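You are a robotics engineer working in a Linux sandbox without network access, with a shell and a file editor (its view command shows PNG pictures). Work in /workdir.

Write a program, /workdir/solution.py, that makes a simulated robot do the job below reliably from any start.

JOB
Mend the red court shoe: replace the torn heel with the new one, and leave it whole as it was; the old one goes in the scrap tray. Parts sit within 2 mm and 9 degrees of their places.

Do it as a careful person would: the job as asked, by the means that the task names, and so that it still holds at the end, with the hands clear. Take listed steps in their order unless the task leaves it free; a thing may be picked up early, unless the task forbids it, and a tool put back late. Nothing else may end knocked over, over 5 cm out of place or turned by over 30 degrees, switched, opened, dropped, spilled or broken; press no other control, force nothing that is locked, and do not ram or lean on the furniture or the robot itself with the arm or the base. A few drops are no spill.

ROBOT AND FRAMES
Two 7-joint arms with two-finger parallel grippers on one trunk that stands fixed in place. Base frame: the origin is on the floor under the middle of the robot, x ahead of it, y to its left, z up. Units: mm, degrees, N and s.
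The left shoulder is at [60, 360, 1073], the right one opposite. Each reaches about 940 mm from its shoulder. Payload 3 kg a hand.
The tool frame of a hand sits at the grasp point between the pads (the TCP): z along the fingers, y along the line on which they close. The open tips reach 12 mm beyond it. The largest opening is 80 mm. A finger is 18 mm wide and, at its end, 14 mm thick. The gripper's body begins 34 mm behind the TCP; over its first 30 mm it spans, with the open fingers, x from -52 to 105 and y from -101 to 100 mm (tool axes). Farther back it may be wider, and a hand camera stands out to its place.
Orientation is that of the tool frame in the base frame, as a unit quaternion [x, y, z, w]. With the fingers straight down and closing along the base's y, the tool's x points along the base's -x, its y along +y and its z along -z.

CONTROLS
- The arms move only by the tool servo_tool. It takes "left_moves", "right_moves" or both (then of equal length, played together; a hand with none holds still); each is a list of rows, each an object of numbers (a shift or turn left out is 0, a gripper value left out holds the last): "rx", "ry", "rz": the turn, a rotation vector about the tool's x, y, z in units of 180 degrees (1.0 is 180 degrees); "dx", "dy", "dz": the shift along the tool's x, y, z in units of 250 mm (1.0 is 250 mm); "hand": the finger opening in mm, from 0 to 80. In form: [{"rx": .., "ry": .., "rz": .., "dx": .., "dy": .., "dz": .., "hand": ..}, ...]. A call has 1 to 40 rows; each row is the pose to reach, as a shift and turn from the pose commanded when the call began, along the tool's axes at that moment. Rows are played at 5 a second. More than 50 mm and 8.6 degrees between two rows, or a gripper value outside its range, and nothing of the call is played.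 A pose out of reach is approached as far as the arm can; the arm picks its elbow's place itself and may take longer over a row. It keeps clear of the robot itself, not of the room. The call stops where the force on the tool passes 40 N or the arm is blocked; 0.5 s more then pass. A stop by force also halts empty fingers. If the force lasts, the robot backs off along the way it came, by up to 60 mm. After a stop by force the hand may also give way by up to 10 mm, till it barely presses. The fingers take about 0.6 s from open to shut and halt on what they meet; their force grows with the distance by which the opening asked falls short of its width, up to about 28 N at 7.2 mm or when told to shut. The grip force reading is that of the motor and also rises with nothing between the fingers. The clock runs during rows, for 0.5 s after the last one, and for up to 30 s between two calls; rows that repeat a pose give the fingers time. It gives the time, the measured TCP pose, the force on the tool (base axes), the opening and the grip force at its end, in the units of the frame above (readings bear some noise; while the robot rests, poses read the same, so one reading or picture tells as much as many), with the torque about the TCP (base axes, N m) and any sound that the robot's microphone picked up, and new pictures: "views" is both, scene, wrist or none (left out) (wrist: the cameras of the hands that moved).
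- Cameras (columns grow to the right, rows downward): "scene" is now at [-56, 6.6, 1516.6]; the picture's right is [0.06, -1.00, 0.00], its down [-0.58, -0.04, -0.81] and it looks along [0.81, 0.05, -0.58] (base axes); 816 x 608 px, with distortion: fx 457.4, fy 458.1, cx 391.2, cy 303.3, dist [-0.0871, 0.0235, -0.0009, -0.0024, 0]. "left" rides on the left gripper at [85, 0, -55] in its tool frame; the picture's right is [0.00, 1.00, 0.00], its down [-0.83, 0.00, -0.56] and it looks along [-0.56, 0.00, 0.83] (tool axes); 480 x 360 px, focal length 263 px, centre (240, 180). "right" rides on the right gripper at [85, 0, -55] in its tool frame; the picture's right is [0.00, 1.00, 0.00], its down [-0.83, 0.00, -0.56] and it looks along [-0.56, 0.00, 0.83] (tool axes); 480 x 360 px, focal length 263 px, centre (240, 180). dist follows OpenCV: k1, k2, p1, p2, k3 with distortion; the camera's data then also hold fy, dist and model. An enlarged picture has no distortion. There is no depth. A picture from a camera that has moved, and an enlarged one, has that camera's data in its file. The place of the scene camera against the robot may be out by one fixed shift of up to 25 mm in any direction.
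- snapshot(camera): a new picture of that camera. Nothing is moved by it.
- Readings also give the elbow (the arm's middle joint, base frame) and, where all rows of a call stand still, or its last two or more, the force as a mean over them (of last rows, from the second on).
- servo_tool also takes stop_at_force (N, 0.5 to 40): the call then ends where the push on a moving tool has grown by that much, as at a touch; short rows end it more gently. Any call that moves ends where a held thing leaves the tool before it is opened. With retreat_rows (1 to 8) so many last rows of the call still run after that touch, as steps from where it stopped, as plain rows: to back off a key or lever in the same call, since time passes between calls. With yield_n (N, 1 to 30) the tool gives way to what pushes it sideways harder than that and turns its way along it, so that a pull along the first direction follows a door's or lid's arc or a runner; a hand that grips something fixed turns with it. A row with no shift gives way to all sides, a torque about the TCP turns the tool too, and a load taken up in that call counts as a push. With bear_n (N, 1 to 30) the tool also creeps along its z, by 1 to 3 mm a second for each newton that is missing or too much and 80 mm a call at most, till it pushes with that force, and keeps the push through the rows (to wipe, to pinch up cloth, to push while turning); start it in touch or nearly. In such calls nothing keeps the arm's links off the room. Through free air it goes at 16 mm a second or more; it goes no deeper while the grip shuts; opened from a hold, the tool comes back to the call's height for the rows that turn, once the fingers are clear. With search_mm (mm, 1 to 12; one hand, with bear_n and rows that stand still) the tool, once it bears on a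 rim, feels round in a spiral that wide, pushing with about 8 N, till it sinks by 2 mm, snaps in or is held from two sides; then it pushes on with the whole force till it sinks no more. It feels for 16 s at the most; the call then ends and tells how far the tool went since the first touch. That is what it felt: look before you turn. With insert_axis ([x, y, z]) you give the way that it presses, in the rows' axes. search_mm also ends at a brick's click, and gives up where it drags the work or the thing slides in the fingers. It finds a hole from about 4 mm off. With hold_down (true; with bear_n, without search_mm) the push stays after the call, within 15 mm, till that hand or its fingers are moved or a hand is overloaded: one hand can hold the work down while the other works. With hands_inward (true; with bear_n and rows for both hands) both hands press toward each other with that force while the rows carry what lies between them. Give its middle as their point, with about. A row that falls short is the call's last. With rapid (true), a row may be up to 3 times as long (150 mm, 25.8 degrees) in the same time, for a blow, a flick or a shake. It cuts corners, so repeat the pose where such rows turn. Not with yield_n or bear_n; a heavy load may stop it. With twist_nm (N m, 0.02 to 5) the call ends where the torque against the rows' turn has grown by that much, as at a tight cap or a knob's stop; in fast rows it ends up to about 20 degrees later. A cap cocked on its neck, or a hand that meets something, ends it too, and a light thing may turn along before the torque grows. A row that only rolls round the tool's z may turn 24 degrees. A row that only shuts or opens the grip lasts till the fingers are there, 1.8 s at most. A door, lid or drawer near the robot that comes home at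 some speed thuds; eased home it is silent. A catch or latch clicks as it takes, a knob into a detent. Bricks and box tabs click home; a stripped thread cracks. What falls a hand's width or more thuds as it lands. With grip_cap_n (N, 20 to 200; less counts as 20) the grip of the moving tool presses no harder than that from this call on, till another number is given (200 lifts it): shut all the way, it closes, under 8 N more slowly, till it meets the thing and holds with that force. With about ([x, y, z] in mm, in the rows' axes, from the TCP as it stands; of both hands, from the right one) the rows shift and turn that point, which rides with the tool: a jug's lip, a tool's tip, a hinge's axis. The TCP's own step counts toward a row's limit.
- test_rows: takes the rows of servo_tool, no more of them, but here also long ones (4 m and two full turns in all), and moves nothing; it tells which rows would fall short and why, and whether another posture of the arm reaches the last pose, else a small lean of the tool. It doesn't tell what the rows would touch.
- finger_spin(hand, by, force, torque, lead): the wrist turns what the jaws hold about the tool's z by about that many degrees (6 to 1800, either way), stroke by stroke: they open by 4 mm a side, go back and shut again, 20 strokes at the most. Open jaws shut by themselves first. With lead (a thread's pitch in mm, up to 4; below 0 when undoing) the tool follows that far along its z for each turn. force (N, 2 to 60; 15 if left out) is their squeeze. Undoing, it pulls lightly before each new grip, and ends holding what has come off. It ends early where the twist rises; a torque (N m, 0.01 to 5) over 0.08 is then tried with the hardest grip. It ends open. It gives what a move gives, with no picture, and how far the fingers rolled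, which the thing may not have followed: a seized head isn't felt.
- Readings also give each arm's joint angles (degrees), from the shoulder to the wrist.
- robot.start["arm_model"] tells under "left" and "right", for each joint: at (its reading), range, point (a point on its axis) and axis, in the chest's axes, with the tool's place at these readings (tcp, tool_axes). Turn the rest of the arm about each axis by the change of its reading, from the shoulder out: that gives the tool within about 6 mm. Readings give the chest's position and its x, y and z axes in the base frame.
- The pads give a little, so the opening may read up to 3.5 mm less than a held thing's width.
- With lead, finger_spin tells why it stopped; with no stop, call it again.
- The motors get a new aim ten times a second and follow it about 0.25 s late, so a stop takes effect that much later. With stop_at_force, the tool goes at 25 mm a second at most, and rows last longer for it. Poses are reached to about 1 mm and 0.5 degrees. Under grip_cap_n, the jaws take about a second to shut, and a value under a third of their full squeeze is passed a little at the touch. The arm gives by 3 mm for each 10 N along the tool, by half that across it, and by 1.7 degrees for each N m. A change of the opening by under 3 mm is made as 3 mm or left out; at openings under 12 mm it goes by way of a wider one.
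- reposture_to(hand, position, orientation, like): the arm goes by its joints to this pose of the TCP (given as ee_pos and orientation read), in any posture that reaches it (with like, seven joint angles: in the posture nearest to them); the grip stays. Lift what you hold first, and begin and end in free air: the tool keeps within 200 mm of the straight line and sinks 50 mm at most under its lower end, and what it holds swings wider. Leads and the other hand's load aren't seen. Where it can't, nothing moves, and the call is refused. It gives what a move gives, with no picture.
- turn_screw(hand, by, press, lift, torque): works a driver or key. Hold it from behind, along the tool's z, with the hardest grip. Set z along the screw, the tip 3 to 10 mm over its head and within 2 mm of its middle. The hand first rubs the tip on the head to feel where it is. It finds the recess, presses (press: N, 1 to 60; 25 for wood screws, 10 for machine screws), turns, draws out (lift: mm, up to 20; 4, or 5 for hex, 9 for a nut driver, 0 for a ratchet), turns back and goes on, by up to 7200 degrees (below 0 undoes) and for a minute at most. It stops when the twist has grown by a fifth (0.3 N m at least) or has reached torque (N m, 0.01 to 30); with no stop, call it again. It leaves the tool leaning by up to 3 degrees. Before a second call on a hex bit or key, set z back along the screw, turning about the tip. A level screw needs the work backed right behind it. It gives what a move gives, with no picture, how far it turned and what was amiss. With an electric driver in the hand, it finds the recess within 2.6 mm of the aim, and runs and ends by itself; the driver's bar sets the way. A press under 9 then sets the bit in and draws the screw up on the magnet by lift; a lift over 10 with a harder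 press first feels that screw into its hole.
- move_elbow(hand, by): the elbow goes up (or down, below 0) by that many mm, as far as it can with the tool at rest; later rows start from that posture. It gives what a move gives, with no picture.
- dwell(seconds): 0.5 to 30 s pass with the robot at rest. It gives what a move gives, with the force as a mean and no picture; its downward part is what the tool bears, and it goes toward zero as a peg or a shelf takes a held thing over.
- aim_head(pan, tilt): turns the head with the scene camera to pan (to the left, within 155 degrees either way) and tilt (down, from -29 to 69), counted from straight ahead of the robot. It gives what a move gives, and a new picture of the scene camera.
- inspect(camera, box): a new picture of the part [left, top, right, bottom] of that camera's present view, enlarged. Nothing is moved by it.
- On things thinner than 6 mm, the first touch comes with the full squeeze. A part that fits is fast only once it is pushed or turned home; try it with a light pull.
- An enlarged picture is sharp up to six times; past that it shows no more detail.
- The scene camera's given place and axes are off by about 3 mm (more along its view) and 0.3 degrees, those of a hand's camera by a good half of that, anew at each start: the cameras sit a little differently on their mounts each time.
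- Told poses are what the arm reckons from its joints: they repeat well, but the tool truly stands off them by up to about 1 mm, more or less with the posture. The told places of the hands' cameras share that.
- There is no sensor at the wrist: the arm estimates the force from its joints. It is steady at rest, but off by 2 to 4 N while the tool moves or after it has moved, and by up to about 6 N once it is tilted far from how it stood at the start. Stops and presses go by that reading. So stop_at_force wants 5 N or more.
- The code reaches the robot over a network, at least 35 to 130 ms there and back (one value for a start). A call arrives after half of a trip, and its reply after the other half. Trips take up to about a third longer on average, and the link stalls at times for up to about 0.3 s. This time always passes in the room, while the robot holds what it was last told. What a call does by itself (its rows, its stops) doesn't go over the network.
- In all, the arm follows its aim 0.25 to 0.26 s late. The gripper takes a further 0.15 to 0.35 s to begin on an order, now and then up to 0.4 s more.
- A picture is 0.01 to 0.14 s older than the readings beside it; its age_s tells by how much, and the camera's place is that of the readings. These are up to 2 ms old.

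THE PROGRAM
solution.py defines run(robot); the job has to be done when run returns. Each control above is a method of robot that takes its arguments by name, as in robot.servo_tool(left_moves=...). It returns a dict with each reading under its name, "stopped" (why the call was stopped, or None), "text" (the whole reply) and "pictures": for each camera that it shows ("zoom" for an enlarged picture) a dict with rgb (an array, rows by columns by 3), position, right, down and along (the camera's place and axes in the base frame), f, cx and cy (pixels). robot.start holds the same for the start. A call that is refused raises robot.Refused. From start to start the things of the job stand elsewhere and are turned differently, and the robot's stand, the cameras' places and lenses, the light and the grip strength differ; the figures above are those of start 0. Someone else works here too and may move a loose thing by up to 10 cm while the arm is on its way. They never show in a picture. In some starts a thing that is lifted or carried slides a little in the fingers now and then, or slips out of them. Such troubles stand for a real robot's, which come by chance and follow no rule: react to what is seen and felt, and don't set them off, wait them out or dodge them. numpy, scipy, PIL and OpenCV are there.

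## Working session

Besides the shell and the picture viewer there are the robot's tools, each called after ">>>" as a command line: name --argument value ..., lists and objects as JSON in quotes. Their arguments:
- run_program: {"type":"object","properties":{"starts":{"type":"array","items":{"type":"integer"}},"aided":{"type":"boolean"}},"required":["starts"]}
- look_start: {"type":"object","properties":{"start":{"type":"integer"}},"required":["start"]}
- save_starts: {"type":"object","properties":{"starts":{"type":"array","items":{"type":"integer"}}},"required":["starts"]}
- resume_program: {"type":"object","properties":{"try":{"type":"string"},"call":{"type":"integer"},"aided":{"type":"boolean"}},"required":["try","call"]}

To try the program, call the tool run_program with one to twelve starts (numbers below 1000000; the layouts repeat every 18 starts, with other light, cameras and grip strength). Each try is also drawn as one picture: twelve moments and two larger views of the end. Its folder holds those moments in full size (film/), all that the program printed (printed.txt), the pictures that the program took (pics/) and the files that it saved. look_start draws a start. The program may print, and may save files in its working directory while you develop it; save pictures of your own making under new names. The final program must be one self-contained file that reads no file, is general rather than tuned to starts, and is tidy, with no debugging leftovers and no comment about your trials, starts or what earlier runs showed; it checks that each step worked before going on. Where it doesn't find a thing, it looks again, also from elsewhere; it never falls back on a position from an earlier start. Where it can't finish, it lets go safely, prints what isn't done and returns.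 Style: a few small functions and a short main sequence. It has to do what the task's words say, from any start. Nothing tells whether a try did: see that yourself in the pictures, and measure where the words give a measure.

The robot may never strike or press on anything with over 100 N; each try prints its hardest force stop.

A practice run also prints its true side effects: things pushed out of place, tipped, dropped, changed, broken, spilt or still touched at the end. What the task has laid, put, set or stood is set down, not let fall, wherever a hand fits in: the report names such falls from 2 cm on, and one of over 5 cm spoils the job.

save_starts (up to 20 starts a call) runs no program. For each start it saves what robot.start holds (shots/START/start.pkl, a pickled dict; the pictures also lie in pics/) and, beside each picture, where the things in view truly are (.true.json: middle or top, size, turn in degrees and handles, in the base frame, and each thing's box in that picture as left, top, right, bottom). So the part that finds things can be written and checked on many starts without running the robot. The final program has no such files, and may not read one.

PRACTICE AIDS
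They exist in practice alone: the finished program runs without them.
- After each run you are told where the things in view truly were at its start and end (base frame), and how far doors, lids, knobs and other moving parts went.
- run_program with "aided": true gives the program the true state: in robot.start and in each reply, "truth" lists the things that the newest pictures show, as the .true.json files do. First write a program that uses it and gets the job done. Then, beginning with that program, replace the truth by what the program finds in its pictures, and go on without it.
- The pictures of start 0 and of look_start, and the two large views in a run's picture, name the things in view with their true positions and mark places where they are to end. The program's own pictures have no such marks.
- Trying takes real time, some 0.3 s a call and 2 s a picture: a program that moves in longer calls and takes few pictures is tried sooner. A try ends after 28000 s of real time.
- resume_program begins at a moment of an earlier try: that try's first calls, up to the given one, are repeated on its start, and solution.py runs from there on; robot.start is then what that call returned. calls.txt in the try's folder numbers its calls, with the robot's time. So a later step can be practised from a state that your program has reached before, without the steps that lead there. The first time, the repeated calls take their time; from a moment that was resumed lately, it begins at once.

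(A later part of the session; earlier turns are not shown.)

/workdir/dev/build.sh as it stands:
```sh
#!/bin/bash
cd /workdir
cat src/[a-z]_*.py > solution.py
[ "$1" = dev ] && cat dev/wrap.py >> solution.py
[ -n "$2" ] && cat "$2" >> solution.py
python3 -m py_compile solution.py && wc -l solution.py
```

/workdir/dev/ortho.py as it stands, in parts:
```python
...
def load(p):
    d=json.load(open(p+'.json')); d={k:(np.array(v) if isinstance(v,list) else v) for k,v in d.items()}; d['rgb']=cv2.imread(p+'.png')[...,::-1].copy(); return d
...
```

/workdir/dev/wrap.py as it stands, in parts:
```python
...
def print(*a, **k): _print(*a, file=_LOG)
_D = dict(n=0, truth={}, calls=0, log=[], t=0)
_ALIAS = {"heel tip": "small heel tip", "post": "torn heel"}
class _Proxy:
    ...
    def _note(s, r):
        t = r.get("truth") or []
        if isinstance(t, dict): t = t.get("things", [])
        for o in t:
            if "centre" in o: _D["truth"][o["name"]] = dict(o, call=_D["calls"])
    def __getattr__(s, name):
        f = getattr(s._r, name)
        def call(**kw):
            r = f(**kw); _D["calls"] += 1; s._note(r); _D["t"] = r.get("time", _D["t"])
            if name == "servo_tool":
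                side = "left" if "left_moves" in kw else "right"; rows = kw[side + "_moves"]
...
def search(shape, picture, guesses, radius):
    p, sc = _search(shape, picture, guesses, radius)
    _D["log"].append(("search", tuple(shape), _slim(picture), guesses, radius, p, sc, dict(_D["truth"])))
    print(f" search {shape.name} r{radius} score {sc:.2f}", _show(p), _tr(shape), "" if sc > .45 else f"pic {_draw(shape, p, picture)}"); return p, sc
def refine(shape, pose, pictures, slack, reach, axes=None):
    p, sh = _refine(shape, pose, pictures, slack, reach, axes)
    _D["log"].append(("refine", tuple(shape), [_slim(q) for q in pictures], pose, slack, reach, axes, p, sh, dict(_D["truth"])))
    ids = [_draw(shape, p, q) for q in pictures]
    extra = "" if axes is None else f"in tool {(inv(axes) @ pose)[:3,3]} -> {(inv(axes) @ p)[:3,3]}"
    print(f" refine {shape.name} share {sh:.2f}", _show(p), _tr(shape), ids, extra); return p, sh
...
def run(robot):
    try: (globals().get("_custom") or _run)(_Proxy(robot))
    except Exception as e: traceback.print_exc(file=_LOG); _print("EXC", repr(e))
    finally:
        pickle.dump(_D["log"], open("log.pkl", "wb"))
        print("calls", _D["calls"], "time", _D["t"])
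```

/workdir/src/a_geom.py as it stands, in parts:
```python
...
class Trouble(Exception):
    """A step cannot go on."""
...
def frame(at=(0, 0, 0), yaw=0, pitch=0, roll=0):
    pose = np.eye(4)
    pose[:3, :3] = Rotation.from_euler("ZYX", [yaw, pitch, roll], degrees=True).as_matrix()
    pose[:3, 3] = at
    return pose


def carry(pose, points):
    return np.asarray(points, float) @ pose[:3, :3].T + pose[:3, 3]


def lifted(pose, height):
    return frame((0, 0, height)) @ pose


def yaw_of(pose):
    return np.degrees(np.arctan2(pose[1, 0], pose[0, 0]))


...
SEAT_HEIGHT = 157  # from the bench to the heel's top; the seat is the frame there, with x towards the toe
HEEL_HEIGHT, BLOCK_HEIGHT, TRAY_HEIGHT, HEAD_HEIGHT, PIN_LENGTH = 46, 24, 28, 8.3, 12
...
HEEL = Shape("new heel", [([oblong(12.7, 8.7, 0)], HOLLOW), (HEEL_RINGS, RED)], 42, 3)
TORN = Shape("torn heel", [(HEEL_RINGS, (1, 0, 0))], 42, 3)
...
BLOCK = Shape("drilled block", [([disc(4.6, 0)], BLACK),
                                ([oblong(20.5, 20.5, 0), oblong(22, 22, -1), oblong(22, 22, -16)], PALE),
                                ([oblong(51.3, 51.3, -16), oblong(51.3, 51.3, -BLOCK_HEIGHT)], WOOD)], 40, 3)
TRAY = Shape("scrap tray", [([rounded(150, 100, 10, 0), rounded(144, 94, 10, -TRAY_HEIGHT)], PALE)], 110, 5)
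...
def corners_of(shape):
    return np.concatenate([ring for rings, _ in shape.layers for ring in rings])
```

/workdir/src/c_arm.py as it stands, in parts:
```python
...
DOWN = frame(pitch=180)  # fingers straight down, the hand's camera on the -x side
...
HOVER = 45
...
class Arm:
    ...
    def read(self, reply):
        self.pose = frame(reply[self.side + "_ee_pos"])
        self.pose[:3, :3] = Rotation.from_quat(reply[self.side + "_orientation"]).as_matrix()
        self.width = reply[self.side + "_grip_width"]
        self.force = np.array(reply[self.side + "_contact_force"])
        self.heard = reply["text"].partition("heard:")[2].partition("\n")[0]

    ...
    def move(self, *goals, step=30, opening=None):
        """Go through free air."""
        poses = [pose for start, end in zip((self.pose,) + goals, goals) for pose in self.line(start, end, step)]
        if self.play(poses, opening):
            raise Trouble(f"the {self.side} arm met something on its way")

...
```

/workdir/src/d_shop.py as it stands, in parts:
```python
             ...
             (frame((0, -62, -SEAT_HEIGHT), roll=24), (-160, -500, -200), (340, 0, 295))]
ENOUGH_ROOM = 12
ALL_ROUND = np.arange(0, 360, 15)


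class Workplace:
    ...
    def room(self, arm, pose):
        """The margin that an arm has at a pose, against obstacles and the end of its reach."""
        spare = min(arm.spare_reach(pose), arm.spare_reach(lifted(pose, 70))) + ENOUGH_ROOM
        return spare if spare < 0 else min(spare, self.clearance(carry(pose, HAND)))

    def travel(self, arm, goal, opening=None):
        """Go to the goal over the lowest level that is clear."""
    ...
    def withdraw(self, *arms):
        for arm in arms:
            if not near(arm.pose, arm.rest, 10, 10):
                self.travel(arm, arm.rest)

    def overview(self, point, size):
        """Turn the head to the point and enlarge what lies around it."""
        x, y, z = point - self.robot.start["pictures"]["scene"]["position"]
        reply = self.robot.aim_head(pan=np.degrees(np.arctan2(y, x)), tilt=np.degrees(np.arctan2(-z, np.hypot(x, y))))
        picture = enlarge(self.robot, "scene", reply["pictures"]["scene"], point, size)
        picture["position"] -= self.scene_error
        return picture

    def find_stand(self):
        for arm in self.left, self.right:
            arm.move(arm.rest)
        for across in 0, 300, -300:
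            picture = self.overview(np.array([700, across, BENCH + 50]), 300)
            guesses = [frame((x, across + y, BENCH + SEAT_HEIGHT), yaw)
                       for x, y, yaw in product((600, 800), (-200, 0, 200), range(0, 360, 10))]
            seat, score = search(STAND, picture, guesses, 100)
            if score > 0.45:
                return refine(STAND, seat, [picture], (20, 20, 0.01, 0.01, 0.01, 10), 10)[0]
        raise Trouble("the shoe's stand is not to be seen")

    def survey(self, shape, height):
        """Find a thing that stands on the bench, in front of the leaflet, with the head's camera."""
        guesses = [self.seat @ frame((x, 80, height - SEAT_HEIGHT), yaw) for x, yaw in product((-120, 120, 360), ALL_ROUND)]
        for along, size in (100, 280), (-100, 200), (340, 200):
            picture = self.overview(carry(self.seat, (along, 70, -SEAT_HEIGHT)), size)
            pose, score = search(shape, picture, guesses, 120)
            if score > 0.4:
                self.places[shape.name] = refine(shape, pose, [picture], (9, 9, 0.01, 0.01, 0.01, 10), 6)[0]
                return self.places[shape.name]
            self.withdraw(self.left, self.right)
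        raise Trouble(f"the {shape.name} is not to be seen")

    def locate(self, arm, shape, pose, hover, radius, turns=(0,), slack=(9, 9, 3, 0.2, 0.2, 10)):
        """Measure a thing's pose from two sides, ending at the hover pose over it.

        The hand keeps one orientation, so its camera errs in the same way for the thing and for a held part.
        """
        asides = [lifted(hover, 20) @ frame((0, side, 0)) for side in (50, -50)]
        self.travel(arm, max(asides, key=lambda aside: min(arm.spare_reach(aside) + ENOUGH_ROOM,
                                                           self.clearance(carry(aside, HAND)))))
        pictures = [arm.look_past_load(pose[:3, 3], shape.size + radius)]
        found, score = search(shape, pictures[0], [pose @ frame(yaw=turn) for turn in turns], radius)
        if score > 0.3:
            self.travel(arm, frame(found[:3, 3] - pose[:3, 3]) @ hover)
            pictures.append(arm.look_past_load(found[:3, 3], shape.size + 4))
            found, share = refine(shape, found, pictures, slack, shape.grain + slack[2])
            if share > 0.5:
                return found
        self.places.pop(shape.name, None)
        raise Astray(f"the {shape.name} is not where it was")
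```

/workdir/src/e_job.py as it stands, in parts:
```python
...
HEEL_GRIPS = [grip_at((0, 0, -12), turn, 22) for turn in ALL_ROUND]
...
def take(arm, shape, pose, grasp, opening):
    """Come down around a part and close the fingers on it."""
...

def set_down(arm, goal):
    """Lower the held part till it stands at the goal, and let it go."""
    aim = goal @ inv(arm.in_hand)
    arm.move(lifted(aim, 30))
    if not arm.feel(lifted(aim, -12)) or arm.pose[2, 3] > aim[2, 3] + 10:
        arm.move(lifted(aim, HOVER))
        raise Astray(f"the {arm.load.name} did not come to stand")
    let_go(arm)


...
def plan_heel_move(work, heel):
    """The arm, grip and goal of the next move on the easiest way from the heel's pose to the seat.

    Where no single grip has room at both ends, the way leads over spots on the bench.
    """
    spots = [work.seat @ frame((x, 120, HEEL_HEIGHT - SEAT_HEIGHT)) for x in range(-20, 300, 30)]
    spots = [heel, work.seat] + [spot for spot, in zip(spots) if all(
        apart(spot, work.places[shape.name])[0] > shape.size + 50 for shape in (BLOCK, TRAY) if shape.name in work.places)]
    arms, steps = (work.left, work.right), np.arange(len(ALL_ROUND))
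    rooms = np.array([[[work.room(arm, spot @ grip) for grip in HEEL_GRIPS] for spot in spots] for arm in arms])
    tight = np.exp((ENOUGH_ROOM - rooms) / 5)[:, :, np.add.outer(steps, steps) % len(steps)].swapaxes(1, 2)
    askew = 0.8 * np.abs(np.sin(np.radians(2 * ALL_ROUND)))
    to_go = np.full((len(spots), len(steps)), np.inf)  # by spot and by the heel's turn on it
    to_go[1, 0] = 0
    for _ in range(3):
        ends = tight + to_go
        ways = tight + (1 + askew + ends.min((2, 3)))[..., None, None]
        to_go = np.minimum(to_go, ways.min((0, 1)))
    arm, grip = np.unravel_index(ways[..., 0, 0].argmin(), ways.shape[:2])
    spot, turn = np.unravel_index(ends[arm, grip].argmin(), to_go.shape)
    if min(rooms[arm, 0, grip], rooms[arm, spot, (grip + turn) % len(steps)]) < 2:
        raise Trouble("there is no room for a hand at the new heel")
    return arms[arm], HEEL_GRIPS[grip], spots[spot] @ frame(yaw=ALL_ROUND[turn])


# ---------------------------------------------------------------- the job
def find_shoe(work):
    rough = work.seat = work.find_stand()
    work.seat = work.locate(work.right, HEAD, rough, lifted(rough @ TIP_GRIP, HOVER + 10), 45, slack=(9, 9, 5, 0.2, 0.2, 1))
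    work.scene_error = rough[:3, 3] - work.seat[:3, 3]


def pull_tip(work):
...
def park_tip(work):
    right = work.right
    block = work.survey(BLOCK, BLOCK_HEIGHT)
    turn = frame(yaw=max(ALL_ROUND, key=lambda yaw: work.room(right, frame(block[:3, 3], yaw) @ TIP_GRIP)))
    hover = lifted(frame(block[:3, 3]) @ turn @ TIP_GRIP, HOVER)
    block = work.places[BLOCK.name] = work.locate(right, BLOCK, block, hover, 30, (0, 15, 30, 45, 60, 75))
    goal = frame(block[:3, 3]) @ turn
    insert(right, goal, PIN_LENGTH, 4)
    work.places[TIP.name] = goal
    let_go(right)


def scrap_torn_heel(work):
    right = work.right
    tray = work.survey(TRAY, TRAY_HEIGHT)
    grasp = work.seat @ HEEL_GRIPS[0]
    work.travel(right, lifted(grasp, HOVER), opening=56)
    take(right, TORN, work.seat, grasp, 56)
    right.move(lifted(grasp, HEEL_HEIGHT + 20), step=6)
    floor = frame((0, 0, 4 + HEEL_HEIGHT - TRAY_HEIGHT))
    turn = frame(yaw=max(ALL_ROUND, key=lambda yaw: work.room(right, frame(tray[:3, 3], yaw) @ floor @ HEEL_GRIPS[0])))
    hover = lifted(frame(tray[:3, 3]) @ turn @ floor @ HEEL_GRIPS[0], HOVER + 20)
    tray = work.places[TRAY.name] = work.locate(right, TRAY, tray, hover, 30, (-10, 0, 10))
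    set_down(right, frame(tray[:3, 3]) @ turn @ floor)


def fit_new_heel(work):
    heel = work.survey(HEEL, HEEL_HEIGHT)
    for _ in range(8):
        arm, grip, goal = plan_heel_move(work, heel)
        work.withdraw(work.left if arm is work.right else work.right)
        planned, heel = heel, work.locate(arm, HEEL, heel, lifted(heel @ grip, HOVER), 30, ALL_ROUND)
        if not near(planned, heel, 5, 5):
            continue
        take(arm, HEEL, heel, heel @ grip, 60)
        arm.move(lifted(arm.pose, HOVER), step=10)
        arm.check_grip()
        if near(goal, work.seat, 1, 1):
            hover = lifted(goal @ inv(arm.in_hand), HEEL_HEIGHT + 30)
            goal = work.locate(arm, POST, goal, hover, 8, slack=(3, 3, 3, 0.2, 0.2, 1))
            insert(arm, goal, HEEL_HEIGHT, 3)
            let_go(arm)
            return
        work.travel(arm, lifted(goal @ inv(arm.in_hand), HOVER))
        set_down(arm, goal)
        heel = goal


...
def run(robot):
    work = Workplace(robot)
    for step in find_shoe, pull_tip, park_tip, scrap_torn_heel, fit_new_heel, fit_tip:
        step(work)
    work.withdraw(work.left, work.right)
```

```bash
cd /workdir; python3 - <<'E'
s=open('src/d_shop.py').read()
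a=s.index('    def survey(self'); b=s.index('    def locate(self')
s=s[:a]+'''    def survey(self, *shapes):
        """Find things that stand on the bench, in front of the leaflet, with the head's camera."""
        self.withdraw(self.left, self.right)
        for along, size in (100, 280), (-100, 200), (340, 200):
            missing = [shape for shape in shapes if shape.name not in self.places]
            picture = missing and self.overview(carry(self.seat, (along, 70, -SEAT_HEIGHT)), size)
            for shape in missing:
                level = -corners_of(shape)[:, 2].min() - SEAT_HEIGHT
                guesses = [self.seat @ frame((x, 85, level), yaw) for x, yaw in product((-120, 120, 360), ALL_ROUND)]
                pose, share = refine(shape, search(shape, picture, guesses, 120)[0], [picture], ON_BENCH, 6)
                if share > 0.6:
                    self.places[shape.name] = pose

    def place_of(self, shape):
        if shape.name not in self.places:
            self.survey(shape)
        if shape.name not in self.places:
            raise Trouble(f"the {shape.name} is not to be seen")
        return self.places[shape.name]

'''+s[b:]
s=s.replace("(20, 20, 0.01, 0.01, 0.01, 10), 10)","ON_BENCH, 10)")
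s=s.replace("ENOUGH_ROOM = 12\n","ENOUGH_ROOM = 12\nON_BENCH = (15, 15, 0.01, 0.01, 0.01, 10)\n")
open('src/d_shop.py','w').write(s)
s=open('src/e_job.py').read()
s=s.replace('''    rough = work.seat = work.find_stand()
''','''    rough = work.seat = work.find_stand()
    work.survey(BLOCK, TRAY, HEEL)
''').replace('''    work.scene_error = rough[:3, 3] - work.seat[:3, 3]
''','''    work.scene_error = rough[:3, 3] - work.seat[:3, 3]
    work.places = {name: frame(-work.scene_error) @ pose for name, pose in work.places.items()}
''')
s=s.replace("work.survey(BLOCK, BLOCK_HEIGHT)","work.place_of(BLOCK)").replace("work.survey(TRAY, TRAY_HEIGHT)","work.place_of(TRAY)").replace("work.survey(HEEL, HEEL_HEIGHT)","work.place_of(HEEL)")
s=s.replace('''    work.travel(right, lifted(grasp, HOVER), opening=56)
    take(right, TORN, work.seat, grasp, 56)
    right.move(lifted(grasp, HEEL_HEIGHT + 20), step=6)
''','''    if not right.load:
        work.travel(right, lifted(grasp, HOVER), opening=56)
        take(right, TORN, work.seat, grasp, 56)
        right.move(lifted(grasp, HEEL_HEIGHT + 20), step=6)
''')
s=s.replace('''        step(work)
''','''        for _ in range(3):
            try:
                step(work)
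                break
            except Dropped:
                raise
            except Astray:
                pass
        else:
            raise Trouble("gave up")
''')
s=s.replace('''        set_down(arm, goal)
        heel = goal
''','''        set_down(arm, goal)
        heel = work.places[HEEL.name] = goal
''')
open('src/e_job.py','w').write(s)
s=open('dev/wrap.py').read()
s=s.replace('''    try: (globals().get("_custom") or _run)(_Proxy(robot))
''','''    P = _Proxy(robot)
    try: (globals().get("_custom") or _run)(P)
    except Dropped as e:
        _print("DROPPED", e); print("DROPPED", e); P.dwell(seconds=2); P.snapshot(camera="scene"); P.snapshot(camera="right"); P.snapshot(camera="left"); print(*_D["truth"].values(), sep="\\n")
''')
s=s.replace('''            if "centre" in o: _D["truth"][o["name"]] = dict(o, call=_D["calls"])
''','''            if "centre" in o:
                was = _D["truth"].get(o["name"])
                if was and norm(np.subtract(was["centre"], o["centre"])) > 8 and not any(a.load and _ALIAS.get(a.load.name, a.load.name) == o["name"] for a in _D.get("arms", ())):
                    print(f"   MOVED {o['name']} @{was['call']} {was['centre']} y{was['yaw']} -> @{_D['calls']} {o['centre']} y{o['yaw']} t{o['tilt']}")
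                _D["truth"][o["name"]] = dict(o, call=_D["calls"])
''')
open('dev/wrap.py','w').write(s)
E
dev/build.sh dev
```

```text
795 solution.py
```

>>> run_program --starts '[1,2,3,4,5,6,7,8]' --aided true

```text
start 1: the program ran to its end; ended at 225 s after 121 calls; force stops 0; side effects: none; picture: runs/012_start1/film.png
truly, at the start (base frame, mm): new heel middle [719.0, 233.0, 873.0], turned -90.0 degrees; small heel tip middle [761.0, -27.0, 1006.0], turned 90.0 degrees; torn heel middle [761.0, -26.0, 984.0], turned 90.0 degrees; scrap tray top [731.0, -136.0, 854.0], turned -87.0 degrees; scrap tray middle [731.0, -136.0, 864.0], turned -87.0 degrees; red court shoe middle [762.0, 65.0, 945.0], turned 90.0 degrees
truly, at the end (base frame, mm): new heel middle [762.0, -26.0, 984.0], turned 91.0 degrees; small heel tip middle [761.0, -27.0, 1006.0], turned 90.0 degrees; torn heel middle [733.0, -135.0, 877.0], turned 61.0 degrees; scrap tray top [731.0, -136.0, 854.0], turned -87.0 degrees
truly, parts that move: top stock chest drawer slides from 0 (shut) to 343 (open) mm: 0 at the start, 0 to 0 on the way, 0 at the end; second stock chest drawer slides from 0 (shut) to 343 (open) mm: 0 at the start, 0 to 0 on the way, 0 at the end

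start 2: the program ran to its end; ended at 159 s after 87 calls; force stops 0; side effects: none; picture: runs/012_start2/film.png
truly, at the start (base frame, mm): new heel middle [614.0, 83.0, 873.0], turned 123.0 degrees; small heel tip middle [711.0, -76.0, 1006.0], turned 90.0 degrees; torn heel middle [711.0, -76.0, 984.0], turned 90.0 degrees; scrap tray top [665.0, -190.0, 854.0], turned -91.0 degrees; red court shoe middle [712.0, 15.0, 945.0], turned 90.0 degrees; scrap tray middle [665.0, -190.0, 864.0], turned -91.0 degrees; drilled block middle [620.0, -58.0, 862.0], turned -76.0 degrees; leaflet middle [880.0, 48.0, 983.0], turned -88.0 degrees
truly, at the end (base frame, mm): new heel middle [712.0, -76.0, 984.0], turned 92.0 degrees; small heel tip middle [620.0, -57.0, 872.0], turned 1.0 degrees; torn heel middle [668.0, -189.0, 877.0], turned 61.0 degrees; scrap tray top [665.0, -190.0, 854.0], turned -91.0 degrees; red court shoe middle [712.0, 15.0, 945.0], turned 90.0 degrees; drilled block middle [620.0, -58.0, 862.0], turned -76.0 degrees; scrap tray middle [665.0, -190.0, 864.0], turned -91.0 degrees; leaflet middle [880.0, 48.0, 983.0], turned -88.0 degrees; top stock chest drawer middle [705.0, 100.0, 723.0], slid to 0.0 (shut 0.0, open 343.0)
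truly, parts that move: top stock chest drawer slides from 0 (shut) to 343 (open) mm: 0 at the start, 0 to 0 on the way, 0 at the end; second stock chest drawer slides from 0 (shut) to 343 (open) mm: 0 at the start, 0 to 0 on the way, 0 at the end
EXC Refused('row 1 steps farther than a row can; nothing moved')

start 3: the program ran to its end; ended at 85 s after 46 calls; force stops 0; side effects: none; picture: runs/012_start3/film.png
truly, at the start (base frame, mm): new heel middle [606.0, 148.0, 873.0], turned -50.0 degrees; small heel tip middle [711.0, -27.0, 1006.0], turned 90.0 degrees; torn heel middle [711.0, -26.0, 984.0], turned 90.0 degrees; scrap tray top [679.0, -135.0, 854.0], turned -89.0 degrees; scrap tray middle [679.0, -135.0, 864.0], turned -89.0 degrees; red court shoe middle [712.0, 65.0, 945.0], turned 90.0 degrees; drilled block middle [607.0, 59.0, 862.0], turned -66.0 degrees
truly, at the end (base frame, mm): new heel middle [606.0, 148.0, 873.0], turned -50.0 degrees; small heel tip middle [606.0, 59.0, 872.0], turned 0.0 degrees; torn heel middle [711.0, -26.0, 984.0], turned 90.0 degrees; scrap tray top [679.0, -135.0, 854.0], turned -89.0 degrees
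truly, parts that move: top stock chest drawer slides from 0 (shut) to 343 (open) mm: 0 at the start, 0 to 0 on the way, 0 at the end; second stock chest drawer slides from 0 (shut) to 343 (open) mm: 0 at the start, 0 to 0 on the way, 0 at the end
EXC Trouble('the scrap tray is not to be seen')

start 4: the program ran to its end; ended at 85 s after 46 calls; force stops 0; side effects: none; picture: runs/012_start4/film.png
truly, at the start (base frame, mm): new heel middle [676.0, 137.0, 873.0], turned -27.0 degrees; small heel tip middle [711.0, -176.0, 1006.0], turned 90.0 degrees; torn heel middle [711.0, -176.0, 984.0], turned 90.0 degrees; scrap tray top [702.0, -279.0, 854.0], turned -86.0 degrees; scrap tray middle [702.0, -279.0, 864.0], turned -86.0 degrees; red court shoe middle [712.0, -85.0, 945.0], turned 90.0 degrees; drilled block middle [606.0, -144.0, 862.0], turned -67.0 degrees
truly, at the end (base frame, mm): new heel middle [676.0, 137.0, 873.0], turned -27.0 degrees; small heel tip middle [605.0, -144.0, 872.0], turned 0.0 degrees; torn heel middle [711.0, -176.0, 984.0], turned 90.0 degrees; scrap tray top [702.0, -279.0, 854.0], turned -86.0 degrees; scrap tray middle [702.0, -279.0, 864.0], turned -86.0 degrees; drilled block middle [606.0, -144.0, 862.0], turned -67.0 degrees
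truly, parts that move: top stock chest drawer slides from 0 (shut) to 343 (open) mm: 0 at the start, 0 to 0 on the way, 0 at the end; second stock chest drawer slides from 0 (shut) to 343 (open) mm: 0 at the start, 0 to 0 on the way, 0 at the end
EXC Trouble('the scrap tray is not to be seen')

start 5: the program ran to its end; ended at 99 s after 56 calls; force stops 0; side effects: none; picture: runs/012_start5/film.png
truly, at the start (base frame, mm): new heel middle [729.0, 179.0, 873.0], turned -50.0 degrees; small heel tip middle [711.0, -177.0, 1006.0], turned 90.0 degrees; torn heel middle [711.0, -176.0, 984.0], turned 90.0 degrees; scrap tray top [643.0, -291.0, 854.0], turned -95.0 degrees; red court shoe middle [712.0, -85.0, 945.0], turned 90.0 degrees; scrap tray middle [643.0, -291.0, 864.0], turned -95.0 degrees; drilled block middle [598.0, -150.0, 862.0], turned -73.0 degrees
truly, at the end (base frame, mm): new heel middle [729.0, 179.0, 873.0], turned -50.0 degrees; small heel tip middle [598.0, -150.0, 872.0], turned -1.0 degrees; torn heel middle [711.0, -176.0, 984.0], turned 90.0 degrees; scrap tray top [643.0, -291.0, 854.0], turned -95.0 degrees; scrap tray middle [643.0, -291.0, 864.0], turned -95.0 degrees; drilled block middle [599.0, -150.0, 862.0], turned -73.0 degrees
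truly, parts that move: top stock chest drawer slides from 0 (shut) to 343 (open) mm: 0 at the start, 0 to 0 on the way, 0 at the end; second stock chest drawer slides from 0 (shut) to 343 (open) mm: 0 at the start, 0 to 0 on the way, 0 at the end
EXC Trouble('the scrap tray is not to be seen')

start 6: the program ran to its end; ended at 84 s after 46 calls; force stops 0; side effects: none; picture: runs/012_start6/film.png
truly, at the start (base frame, mm): new heel middle [725.0, 230.0, 873.0], turned 80.0 degrees; small heel tip middle [761.0, -77.0, 1006.0], turned 90.0 degrees; torn heel middle [761.0, -76.0, 984.0], turned 90.0 degrees; scrap tray top [713.0, -185.0, 854.0], turned -81.0 degrees; scrap tray middle [713.0, -185.0, 864.0], turned -81.0 degrees
truly, at the end (base frame, mm): new heel middle [725.0, 230.0, 873.0], turned 80.0 degrees; small heel tip middle [666.0, 0.0, 872.0], turned 0.0 degrees; torn heel middle [761.0, -76.0, 984.0], turned 90.0 degrees; scrap tray top [713.0, -185.0, 854.0], turned -81.0 degrees
truly, parts that move: top stock chest drawer slides from 0 (shut) to 343 (open) mm: 0 at the start, 0 to 0 on the way, 0 at the end; second stock chest drawer slides from 0 (shut) to 343 (open) mm: 0 at the start, 0 to 0 on the way, 0 at the end
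EXC Trouble('the scrap tray is not to be seen')

start 7: the program ran to its end; ended at 140 s after 77 calls; force stops 0; side effects: none; picture: runs/012_start7/film.png
truly, at the start (base frame, mm): new heel middle [639.0, 225.0, 873.0], turned 131.0 degrees; small heel tip middle [711.0, -77.0, 1006.0], turned 90.0 degrees; torn heel middle [711.0, -76.0, 984.0], turned 90.0 degrees; scrap tray top [674.0, -186.0, 854.0], turned -97.0 degrees; scrap tray middle [674.0, -186.0, 864.0], turned -97.0 degrees; red court shoe middle [712.0, 15.0, 945.0], turned 90.0 degrees
truly, at the end (base frame, mm): new heel middle [654.0, 161.0, 869.0], turned -79.0 degrees; small heel tip middle [607.0, 46.0, 872.0], turned 0.0 degrees; torn heel middle [675.0, -187.0, 877.0], turned 76.0 degrees; scrap tray top [674.0, -186.0, 854.0], turned -97.0 degrees; red court shoe middle [712.0, 15.0, 945.0], turned 90.0 degrees; drilled block middle [607.0, 46.0, 862.0], turned -67.0 degrees; leaflet middle [878.0, -21.0, 983.0], turned -90.0 degrees; top stock chest drawer middle [705.0, 100.0, 723.0], slid to 0.0 (shut 0.0, open 343.0); scrap tray middle [674.0, -186.0, 864.0], turned -97.0 degrees
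truly, parts that move: top stock chest drawer slides from 0 (shut) to 343 (open) mm: 0 at the start, 0 to 0 on the way, 0 at the end; second stock chest drawer slides from 0 (shut) to 343 (open) mm: 0 at the start, 0 to 0 on the way, 0 at the end
DROPPED the new heel slipped out of the left hand

start 8: the program ran to its end; ended at 66 s after 32 calls; force stops 0; side effects: none; picture: runs/012_start8/film.png
truly, at the start (base frame, mm): new heel middle [608.0, 148.0, 873.0], turned 38.0 degrees; small heel tip middle [711.0, -77.0, 1006.0], turned 90.0 degrees; torn heel middle [711.0, -76.0, 984.0], turned 90.0 degrees; scrap tray top [655.0, -185.0, 854.0], turned -95.0 degrees; scrap tray middle [655.0, -185.0, 864.0], turned -95.0 degrees; red court shoe middle [712.0, 15.0, 945.0], turned 90.0 degrees; drilled block middle [617.0, 19.0, 862.0], turned -116.0 degrees
truly, at the end (base frame, mm): new heel middle [608.0, 148.0, 873.0], turned 38.0 degrees; small heel tip middle [570.0, 4.0, 860.0], turned 142.0 degrees; scrap tray top [655.0, -185.0, 854.0], turned -95.0 degrees; drilled block middle [617.0, 20.0, 862.0], turned -116.0 degrees; red court shoe middle [712.0, 15.0, 945.0], turned 90.0 degrees; scrap tray middle [655.0, -185.0, 864.0], turned -95.0 degrees; top stock chest drawer middle [705.0, 100.0, 723.0], slid to 0.0 (shut 0.0, open 343.0); leaflet middle [879.0, -12.0, 983.0], turned -93.0 degrees; second stock chest drawer middle [705.0, 100.0, 547.0], slid to 0.0 (shut 0.0, open 343.0)
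truly, parts that move: top stock chest drawer slides from 0 (shut) to 343 (open) mm: 0 at the start, 0 to 0 on the way, 0 at the end; second stock chest drawer slides from 0 (shut) to 343 (open) mm: 0 at the start, 0 to 0 on the way, 0 at the end
DROPPED the heel tip slipped out of the right hand
```

```bash
cd /workdir; for d in runs/012_*; do echo $d; grep -h "MOVED\|!!\|DROP\|heard\|plan \|HELD" $d/log.txt | cut -c1-130 | sed 's/^ *//'; done
```

```text
runs/012_start1
#21 t46 r n16 g [ 761.9  -25.3 1052. ] F [-1.3 -1.2 -0.7] w 25.1  ['heard: pop']
#21 t46 HELD heel tip [ 5.2 -0.  16.3  0.  -1.1] hand z 1052
#26 t59 HELD heel tip [ 6.2  1.  15.5  0.  -0.3] hand z 952
#31 t62 HELD heel tip [ 5.3  1.5 15.9 10.  -0.8] hand z 911
#36 t68 HELD heel tip [ 5.7  1.2 15.9  0.  -0.6] hand z 912
#50 t95 HELD torn heel [ 3.2 -0.7 21.1  1.   0.3] hand z 1071
plan left turn 0 goal [642.7 193.6 894.6] ypr [-15.2  -0.1   0.2]
#67 t126 HELD new heel [ 1.8 -0.1 22.4  0.  -0.1] hand z 939
plan right turn 0 goal [ 761.7  -27.2 1005.1] ypr [89.8 -0.2 -0.1]
#82 t157 HELD new heel [ 3.   0.6 18.7  0.  -1.7] hand z 937
#89 t165 HELD new heel [ 3.1 -0.9 19.   1.  -1.3] hand z 1061
#105 t199 HELD heel tip [ 4.5  0.6 15.2  0.   0.2] hand z 934
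#111 t206 HELD heel tip [ 4.3 -0.4 16.3  1.  -0.1] hand z 1046
#114 t214 r n25 g20 [ 761.   -26.5 1022. ] F [-0.3  1.3  1.2] w 25.1 stopped in row 23 (right hand): the force on the tool chan
runs/012_start2
#25 t51 r n17 g [ 713.4  -73.9 1052.1] F [ 1.2 -1.3 -0.1] w 24.8  ['heard: pop']
#25 t51 HELD heel tip [ 5.4  0.5 15.3  1.  -1.5] hand z 1052
#44 t87 HELD torn heel [ 4.9  0.5 22.5  1.   0.8] hand z 1074
!! Astray the scrap tray is not where it was
#47 t96 HELD torn heel [ 5.6  0.1 23.1 10.   0.4] hand z 1192
#50 t101 HELD torn heel [ 5.3 -0.  23.   1.  -0.2] hand z 985
#53 t103 HELD torn heel [ 5.  -0.4 21.9  1.   0.9] hand z 965
#54 t104 HELD torn heel [ 5.3  0.8 22.9  1.   0.3] hand z 928
plan left turn -135 goal [ 713.4  -75.7 1007.9] ypr [90.2 -0.  -0.1]
#66 t129 HELD new heel [  6.1  -1.4  19.2   0.  134.8] hand z 938
#69 t133 HELD new heel [  6.9  -1.8  19.8   1.  135.6] hand z 1104
runs/012_start3
#25 t52 r n17 g [ 710.6  -25.4 1052.7] F [0.3 0.5 0.5] w 24.5  ['heard: pop']
#25 t52 HELD heel tip [ 5.1 -0.3 16.   0.  -0.3] hand z 1053
!! Trouble the scrap tray is not to be seen
runs/012_start4
#25 t52 r n17 g [ 711.7 -173.  1052.8] F [-1.1  0.4 -1.9] w 24.6  ['heard: pop']
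#25 t52 HELD heel tip [ 7.6  0.7 16.6  0.  -0.1] hand z 1053
!! Trouble the scrap tray is not to be seen
runs/012_start5
#25 t52 r n17 g [ 709.7 -173.7 1052.4] F [ 0.1  0.7 -0.3] w 25.0  ['heard: pop']
#25 t52 HELD heel tip [ 5.7 -0.3 15.5  1.  -0. ] hand z 1052
!! Trouble the scrap tray is not to be seen
runs/012_start6
#25 t51 r n17 g [ 760.6  -74.6 1052.2] F [ 1.6 -0.6 -0.4] w 24.9  ['heard: pop']
#25 t51 HELD heel tip [ 5.8 -0.4 15.3  1.   0.3] hand z 1052
!! Trouble the scrap tray is not to be seen
runs/012_start7
#21 t49 r n16 g [ 712.3  -77.9 1052.4] F [-1.1 -0.5  1. ] w 24.8  ['heard: pop']
#21 t49 HELD heel tip [ 2.6  0.3 16.2  1.   0.3] hand z 1052
#50 t100 HELD torn heel [ 2.3 -0.1 24.9  1.   0.6] hand z 1075
plan left turn -135 goal [ 711.9  -79.2 1009.4] ypr [89.6 -0.2  0.1]
plan left turn -135 goal [ 711.9  -79.2 1009.4] ypr [89.6 -0.2  0.1]
#71 t134 HELD new heel [  7.7  -2.1  20.2   0.  134.6] hand z 940
#73 t137 l n19 g [ 644.2  172.8 1075.4] F [-0.3  1.8 -0.4] w 0.0 stopped in row 7 (left hand): the held thing left the tool; th
#73 t137 HELD new heel [ 66.1 -10.6 195.8 108.  -68.2] hand z 1075
!! Dropped the new heel slipped out of the left hand
DROPPED the new heel slipped out of the left hand
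runs/012_start8
#21 t48 r n17 g [ 710.5  -77.7 1051.6] F [-0.6 -2.5 -1.7] w 24.9  ['heard: pop']
#21 t48 HELD heel tip [ 2.5 -0.4 15.4  1.  -0.8] hand z 1052
#24 t56 HELD heel tip [ 4.3 -0.1 16.3  3.  -0.7] hand z 1067
#26 t61 HELD heel tip [ 4.5 -0.4 16.6  5.  -1.1] hand z 953
#28 t63 HELD heel tip [ 61.4 -17.5  62.  180.  141.9] hand z 934
!! Dropped the heel tip slipped out of the right hand
DROPPED the heel tip slipped out of the right hand
```

```bash
cd /workdir; tail -n +12 runs/012_start8/log.txt | cut -c1-190 | head -32; echo; tail -22 runs/012_start7/log.txt | cut -c1-190|head -13; sed -n '26,30p' runs/012_start8/calls.txt; echo; tail -32 runs/012_start2/log.txt | grep -v "^    [ ~a-z]*[~^(]"| cut -c1-190
```

```text
== pull_tip #10 t19
   #11 t20 r n5 g [ 710.7  -78.4 1039.2] F [ 0.6 -0.7 -0.5] w 0.0  
   #12 t24 r n20 g5 [ 710.6  -78.6 1029.4] F [ 1.  -0.1 -0.7] w 0.0 stopped in row 16 (right hand): the force on the tool changed by as mu 
   #14 t32 l n24 g [ 705.3   22.3 1069.2] F [-0.2  1.   0. ] w 0.0  
   #16 t36 l n17 g6 [ 705.6   22.  1022.5] F [0.4 0.6 1. ] w 0.0 stopped in row 11 (left hand): the force on the tool changed by as muc 
== take #17 t38
   #18 t39 r n2 g [ 710.   -78.2 1042.7] F [ 0.5 -1.5 -1.3] w 44.1  
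   #19 t42 r n12 g6 [ 710.5  -77.9 1021.9] F [ 0.1 -0.9 -0.2] w 44.1  
   #20 t44 r n5 g [ 710.6  -77.9 1021.8] F [ 1.9 -1.1 -0.4] w 24.9  
   #21 t48 r n17 g [ 710.5  -77.7 1051.6] F [-0.6 -2.5 -1.7] w 24.9  ['heard: pop']
   #21 t48 HELD heel tip [ 2.5 -0.4 15.4  1.  -0.8] hand z 1052
   #24 t56 HELD heel tip [ 4.3 -0.1 16.3  3.  -0.7] hand z 1067
 refine heel tip share 0.88 [ 710.4  -78.8 1051. ] ypr [89.7 -4.   0.3] truth@25 [ 711.  -79. 1050.] y90 t4 [7] in tool [ 4.7  0.  14.2] -> [ 3.7  0.3 15.7]
== park_tip #25 t56
   #26 t61 HELD heel tip [ 4.5 -0.4 16.6  5.  -1.1] hand z 953
 search drilled block r30 score 0.75 [614.7  21.4 873.9] ypr [-25.9   0.   -0. ] truth@27 [617.  19. 862.] y-116 t0 
   #28 t63 r n5 g [616.9  21.7 933.5] F [ 0.  -0.1 -1.2] w 0.0 stopped in row 4 (right hand): the held thing left the tool; the comma 
   #28 t63 HELD heel tip [ 61.4 -17.5  62.  180.  141.9] hand z 934
   !! Dropped the heel tip slipped out of the right hand
DROPPED the heel tip slipped out of the right hand
{'name': 'new heel', 'centre': [608.0, 148.0, 873.0], 'size': [56.0, 56.0, 46.0], 'yaw': 38.0, 'tilt': 0, 'foot_top_z': [850.0, 896.0], 'call': 32} {'name': 'small heel tip', 'centre': [570.
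calls 32 time 65.2

   #57 t112 r n5 g [ 673.6 -193.6  901.6] F [-0.4 -0.3  2.5] w 44.0  
== fit_new_heel #58 t113
== plan_heel_move #58 t113
   plan left turn -135 goal [ 711.9  -79.2 1009.4] ypr [89.6 -0.2  0.1]
 search new heel r30 score 0.82 [639.9 225.  898.4] ypr [130.6  -0.    0. ] truth@61 [639. 225. 873.] y131 t0 
 refine new heel share 1.00 [642.8 223.8 895.6] ypr [132.7  -0.3   0.1] truth@63 [639. 225. 873.] y131 t0 [16, 17] 
== plan_heel_move #63 t122
   plan left turn -135 goal [ 711.9  -79.2 1009.4] ypr [89.6 -0.2  0.1]
 search new heel r30 score 0.83 [642.8 223.8 895.6] ypr [132.7  -0.3   0.1] truth@65 [639. 225. 873.] y131 t0 
 refine new heel share 0.99 [642.7 223.7 895.8] ypr [131.8  -0.5   0.2] truth@67 [639. 225. 873.] y131 t0 [18, 19] 
== take #67 t126
   #68 t128 l n2 g [637.7 224.1 915.9] F [-0.3 -0.1  1.3] w 60.5  
   #69 t131 l n12 g6 [637.9 223.6 894.6] F [-0.1  0.8  1.6] w 60.5  
26 61.1 s servo_tool
27 61.2 s inspect
28 62.6 s servo_tool
29 65.2 s dwell
30 65.3 s snapshot

   #84 t158 r n25 g5 [ 604.  -134.7  975.9] F [ 2.2 -1.4  0.5] w 0.0  
   #85 t158 r n25 g5 [ 604.  -134.6  975.9] F [ 2.3 -1.3  0.5] w 0.0  
   #86 t159 r n25 g5 [ 604.  -134.7  975.9] F [ 2.2 -1.3  0.5] w 0.0  
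Traceback (most recent call last):
  File "solution.py", line 789, in run
    try: (globals().get("_custom") or _run)(P)
  File "solution.py", line 692, in run
  File "solution.py", line 775, in g
    try: r = f(*a, **k)
  File "solution.py", line 678, in fit_tip
  File "solution.py", line 536, in feel_for_tip
    touched = arm.feel(lifted(top, -8), 5, 1)
  File "solution.py", line 357, in feel
    return self.play(self.line(self.pose, goal, step), stop_at_force=force)
  File "solution.py", line 340, in play
    reply = self.robot.servo_tool(**{self.side + "_moves": rows + rows[-1:]}, **options)
  File "solution.py", line 731, in call
    r = f(**kw); _D["calls"] += 1; s._note(r); _D["t"] = r.get("time", _D["t"])
Refused: row 1 steps farther than a row can; nothing moved
calls 86 time 159.1
```

View /workdir/runs/012_start8/film.png

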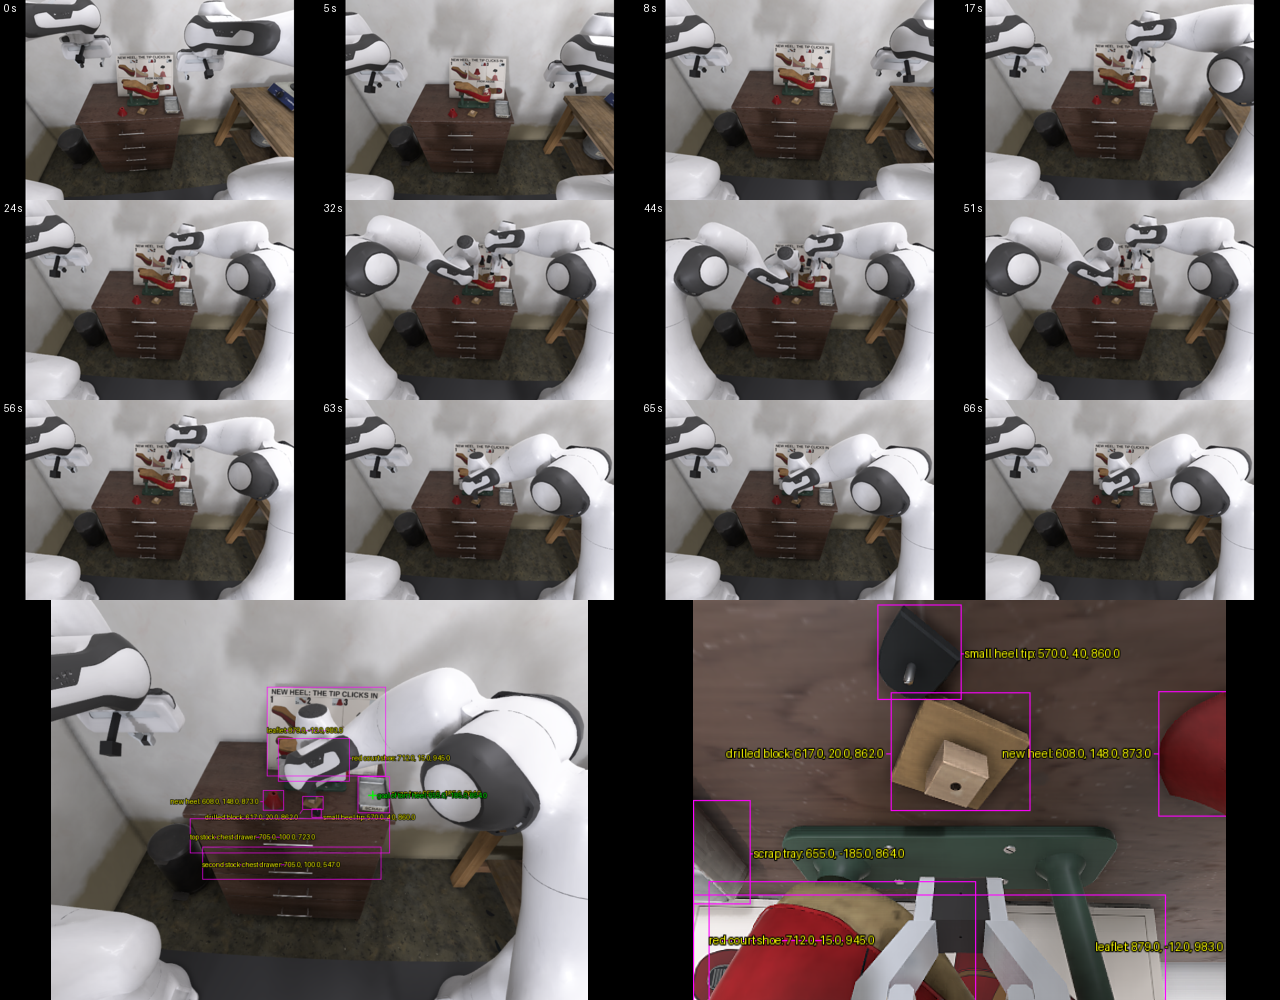

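```bash
cd /workdir; cat > dev/x1.py <<'E'

def _custom(robot):
    work = Workplace(robot)
    work.left.move(work.left.rest); work.right.move(work.right.rest)
    robot.snapshot(camera="scene")
    t = _D["truth"]; c = t["small heel tip"]["centre"]; h = t["new heel"]
    work.seat = frame((c[0], c[1], 1007.5), 90)
    heel = frame((*h["centre"][:2], 896), h["yaw"]); arm = work.left
    grip = max(HEEL_GRIPS[::6], key=lambda g: min(30, work.room(arm, heel @ g)) + 0.1 * (g is HEEL_GRIPS[0]))
    if work.room(arm, heel @ grip) < 8: grip = max(HEEL_GRIPS, key=lambda g: work.room(arm, heel @ g))
    print("turn", yaw_of(grip @ DOWN))
    work.travel(arm, lifted(heel @ grip, HOVER)); robot.snapshot(camera="left")
    take(arm, HEEL, heel, heel @ grip, 60)
    print("width", arm.width)
    arm.move(lifted(arm.pose, 45), step=10)
    A = arm.pose; B = frame((-15, 60, 0)) @ A
    for k in range(8): arm.move(A)
    print("moving", _D["t"])
    for k in range(16):
        arm.move(B, step=20); arm.move(A, step=20)
    print("high", _D["t"])
    for k in range(8):
        arm.move(lifted(A, 130)); arm.move(lifted(B, 130))
    arm.move(A)
    print("width", arm.width)
    set_down(arm, heel)
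E
dev/build.sh dev dev/x1.py
```

```text
821 solution.py
```

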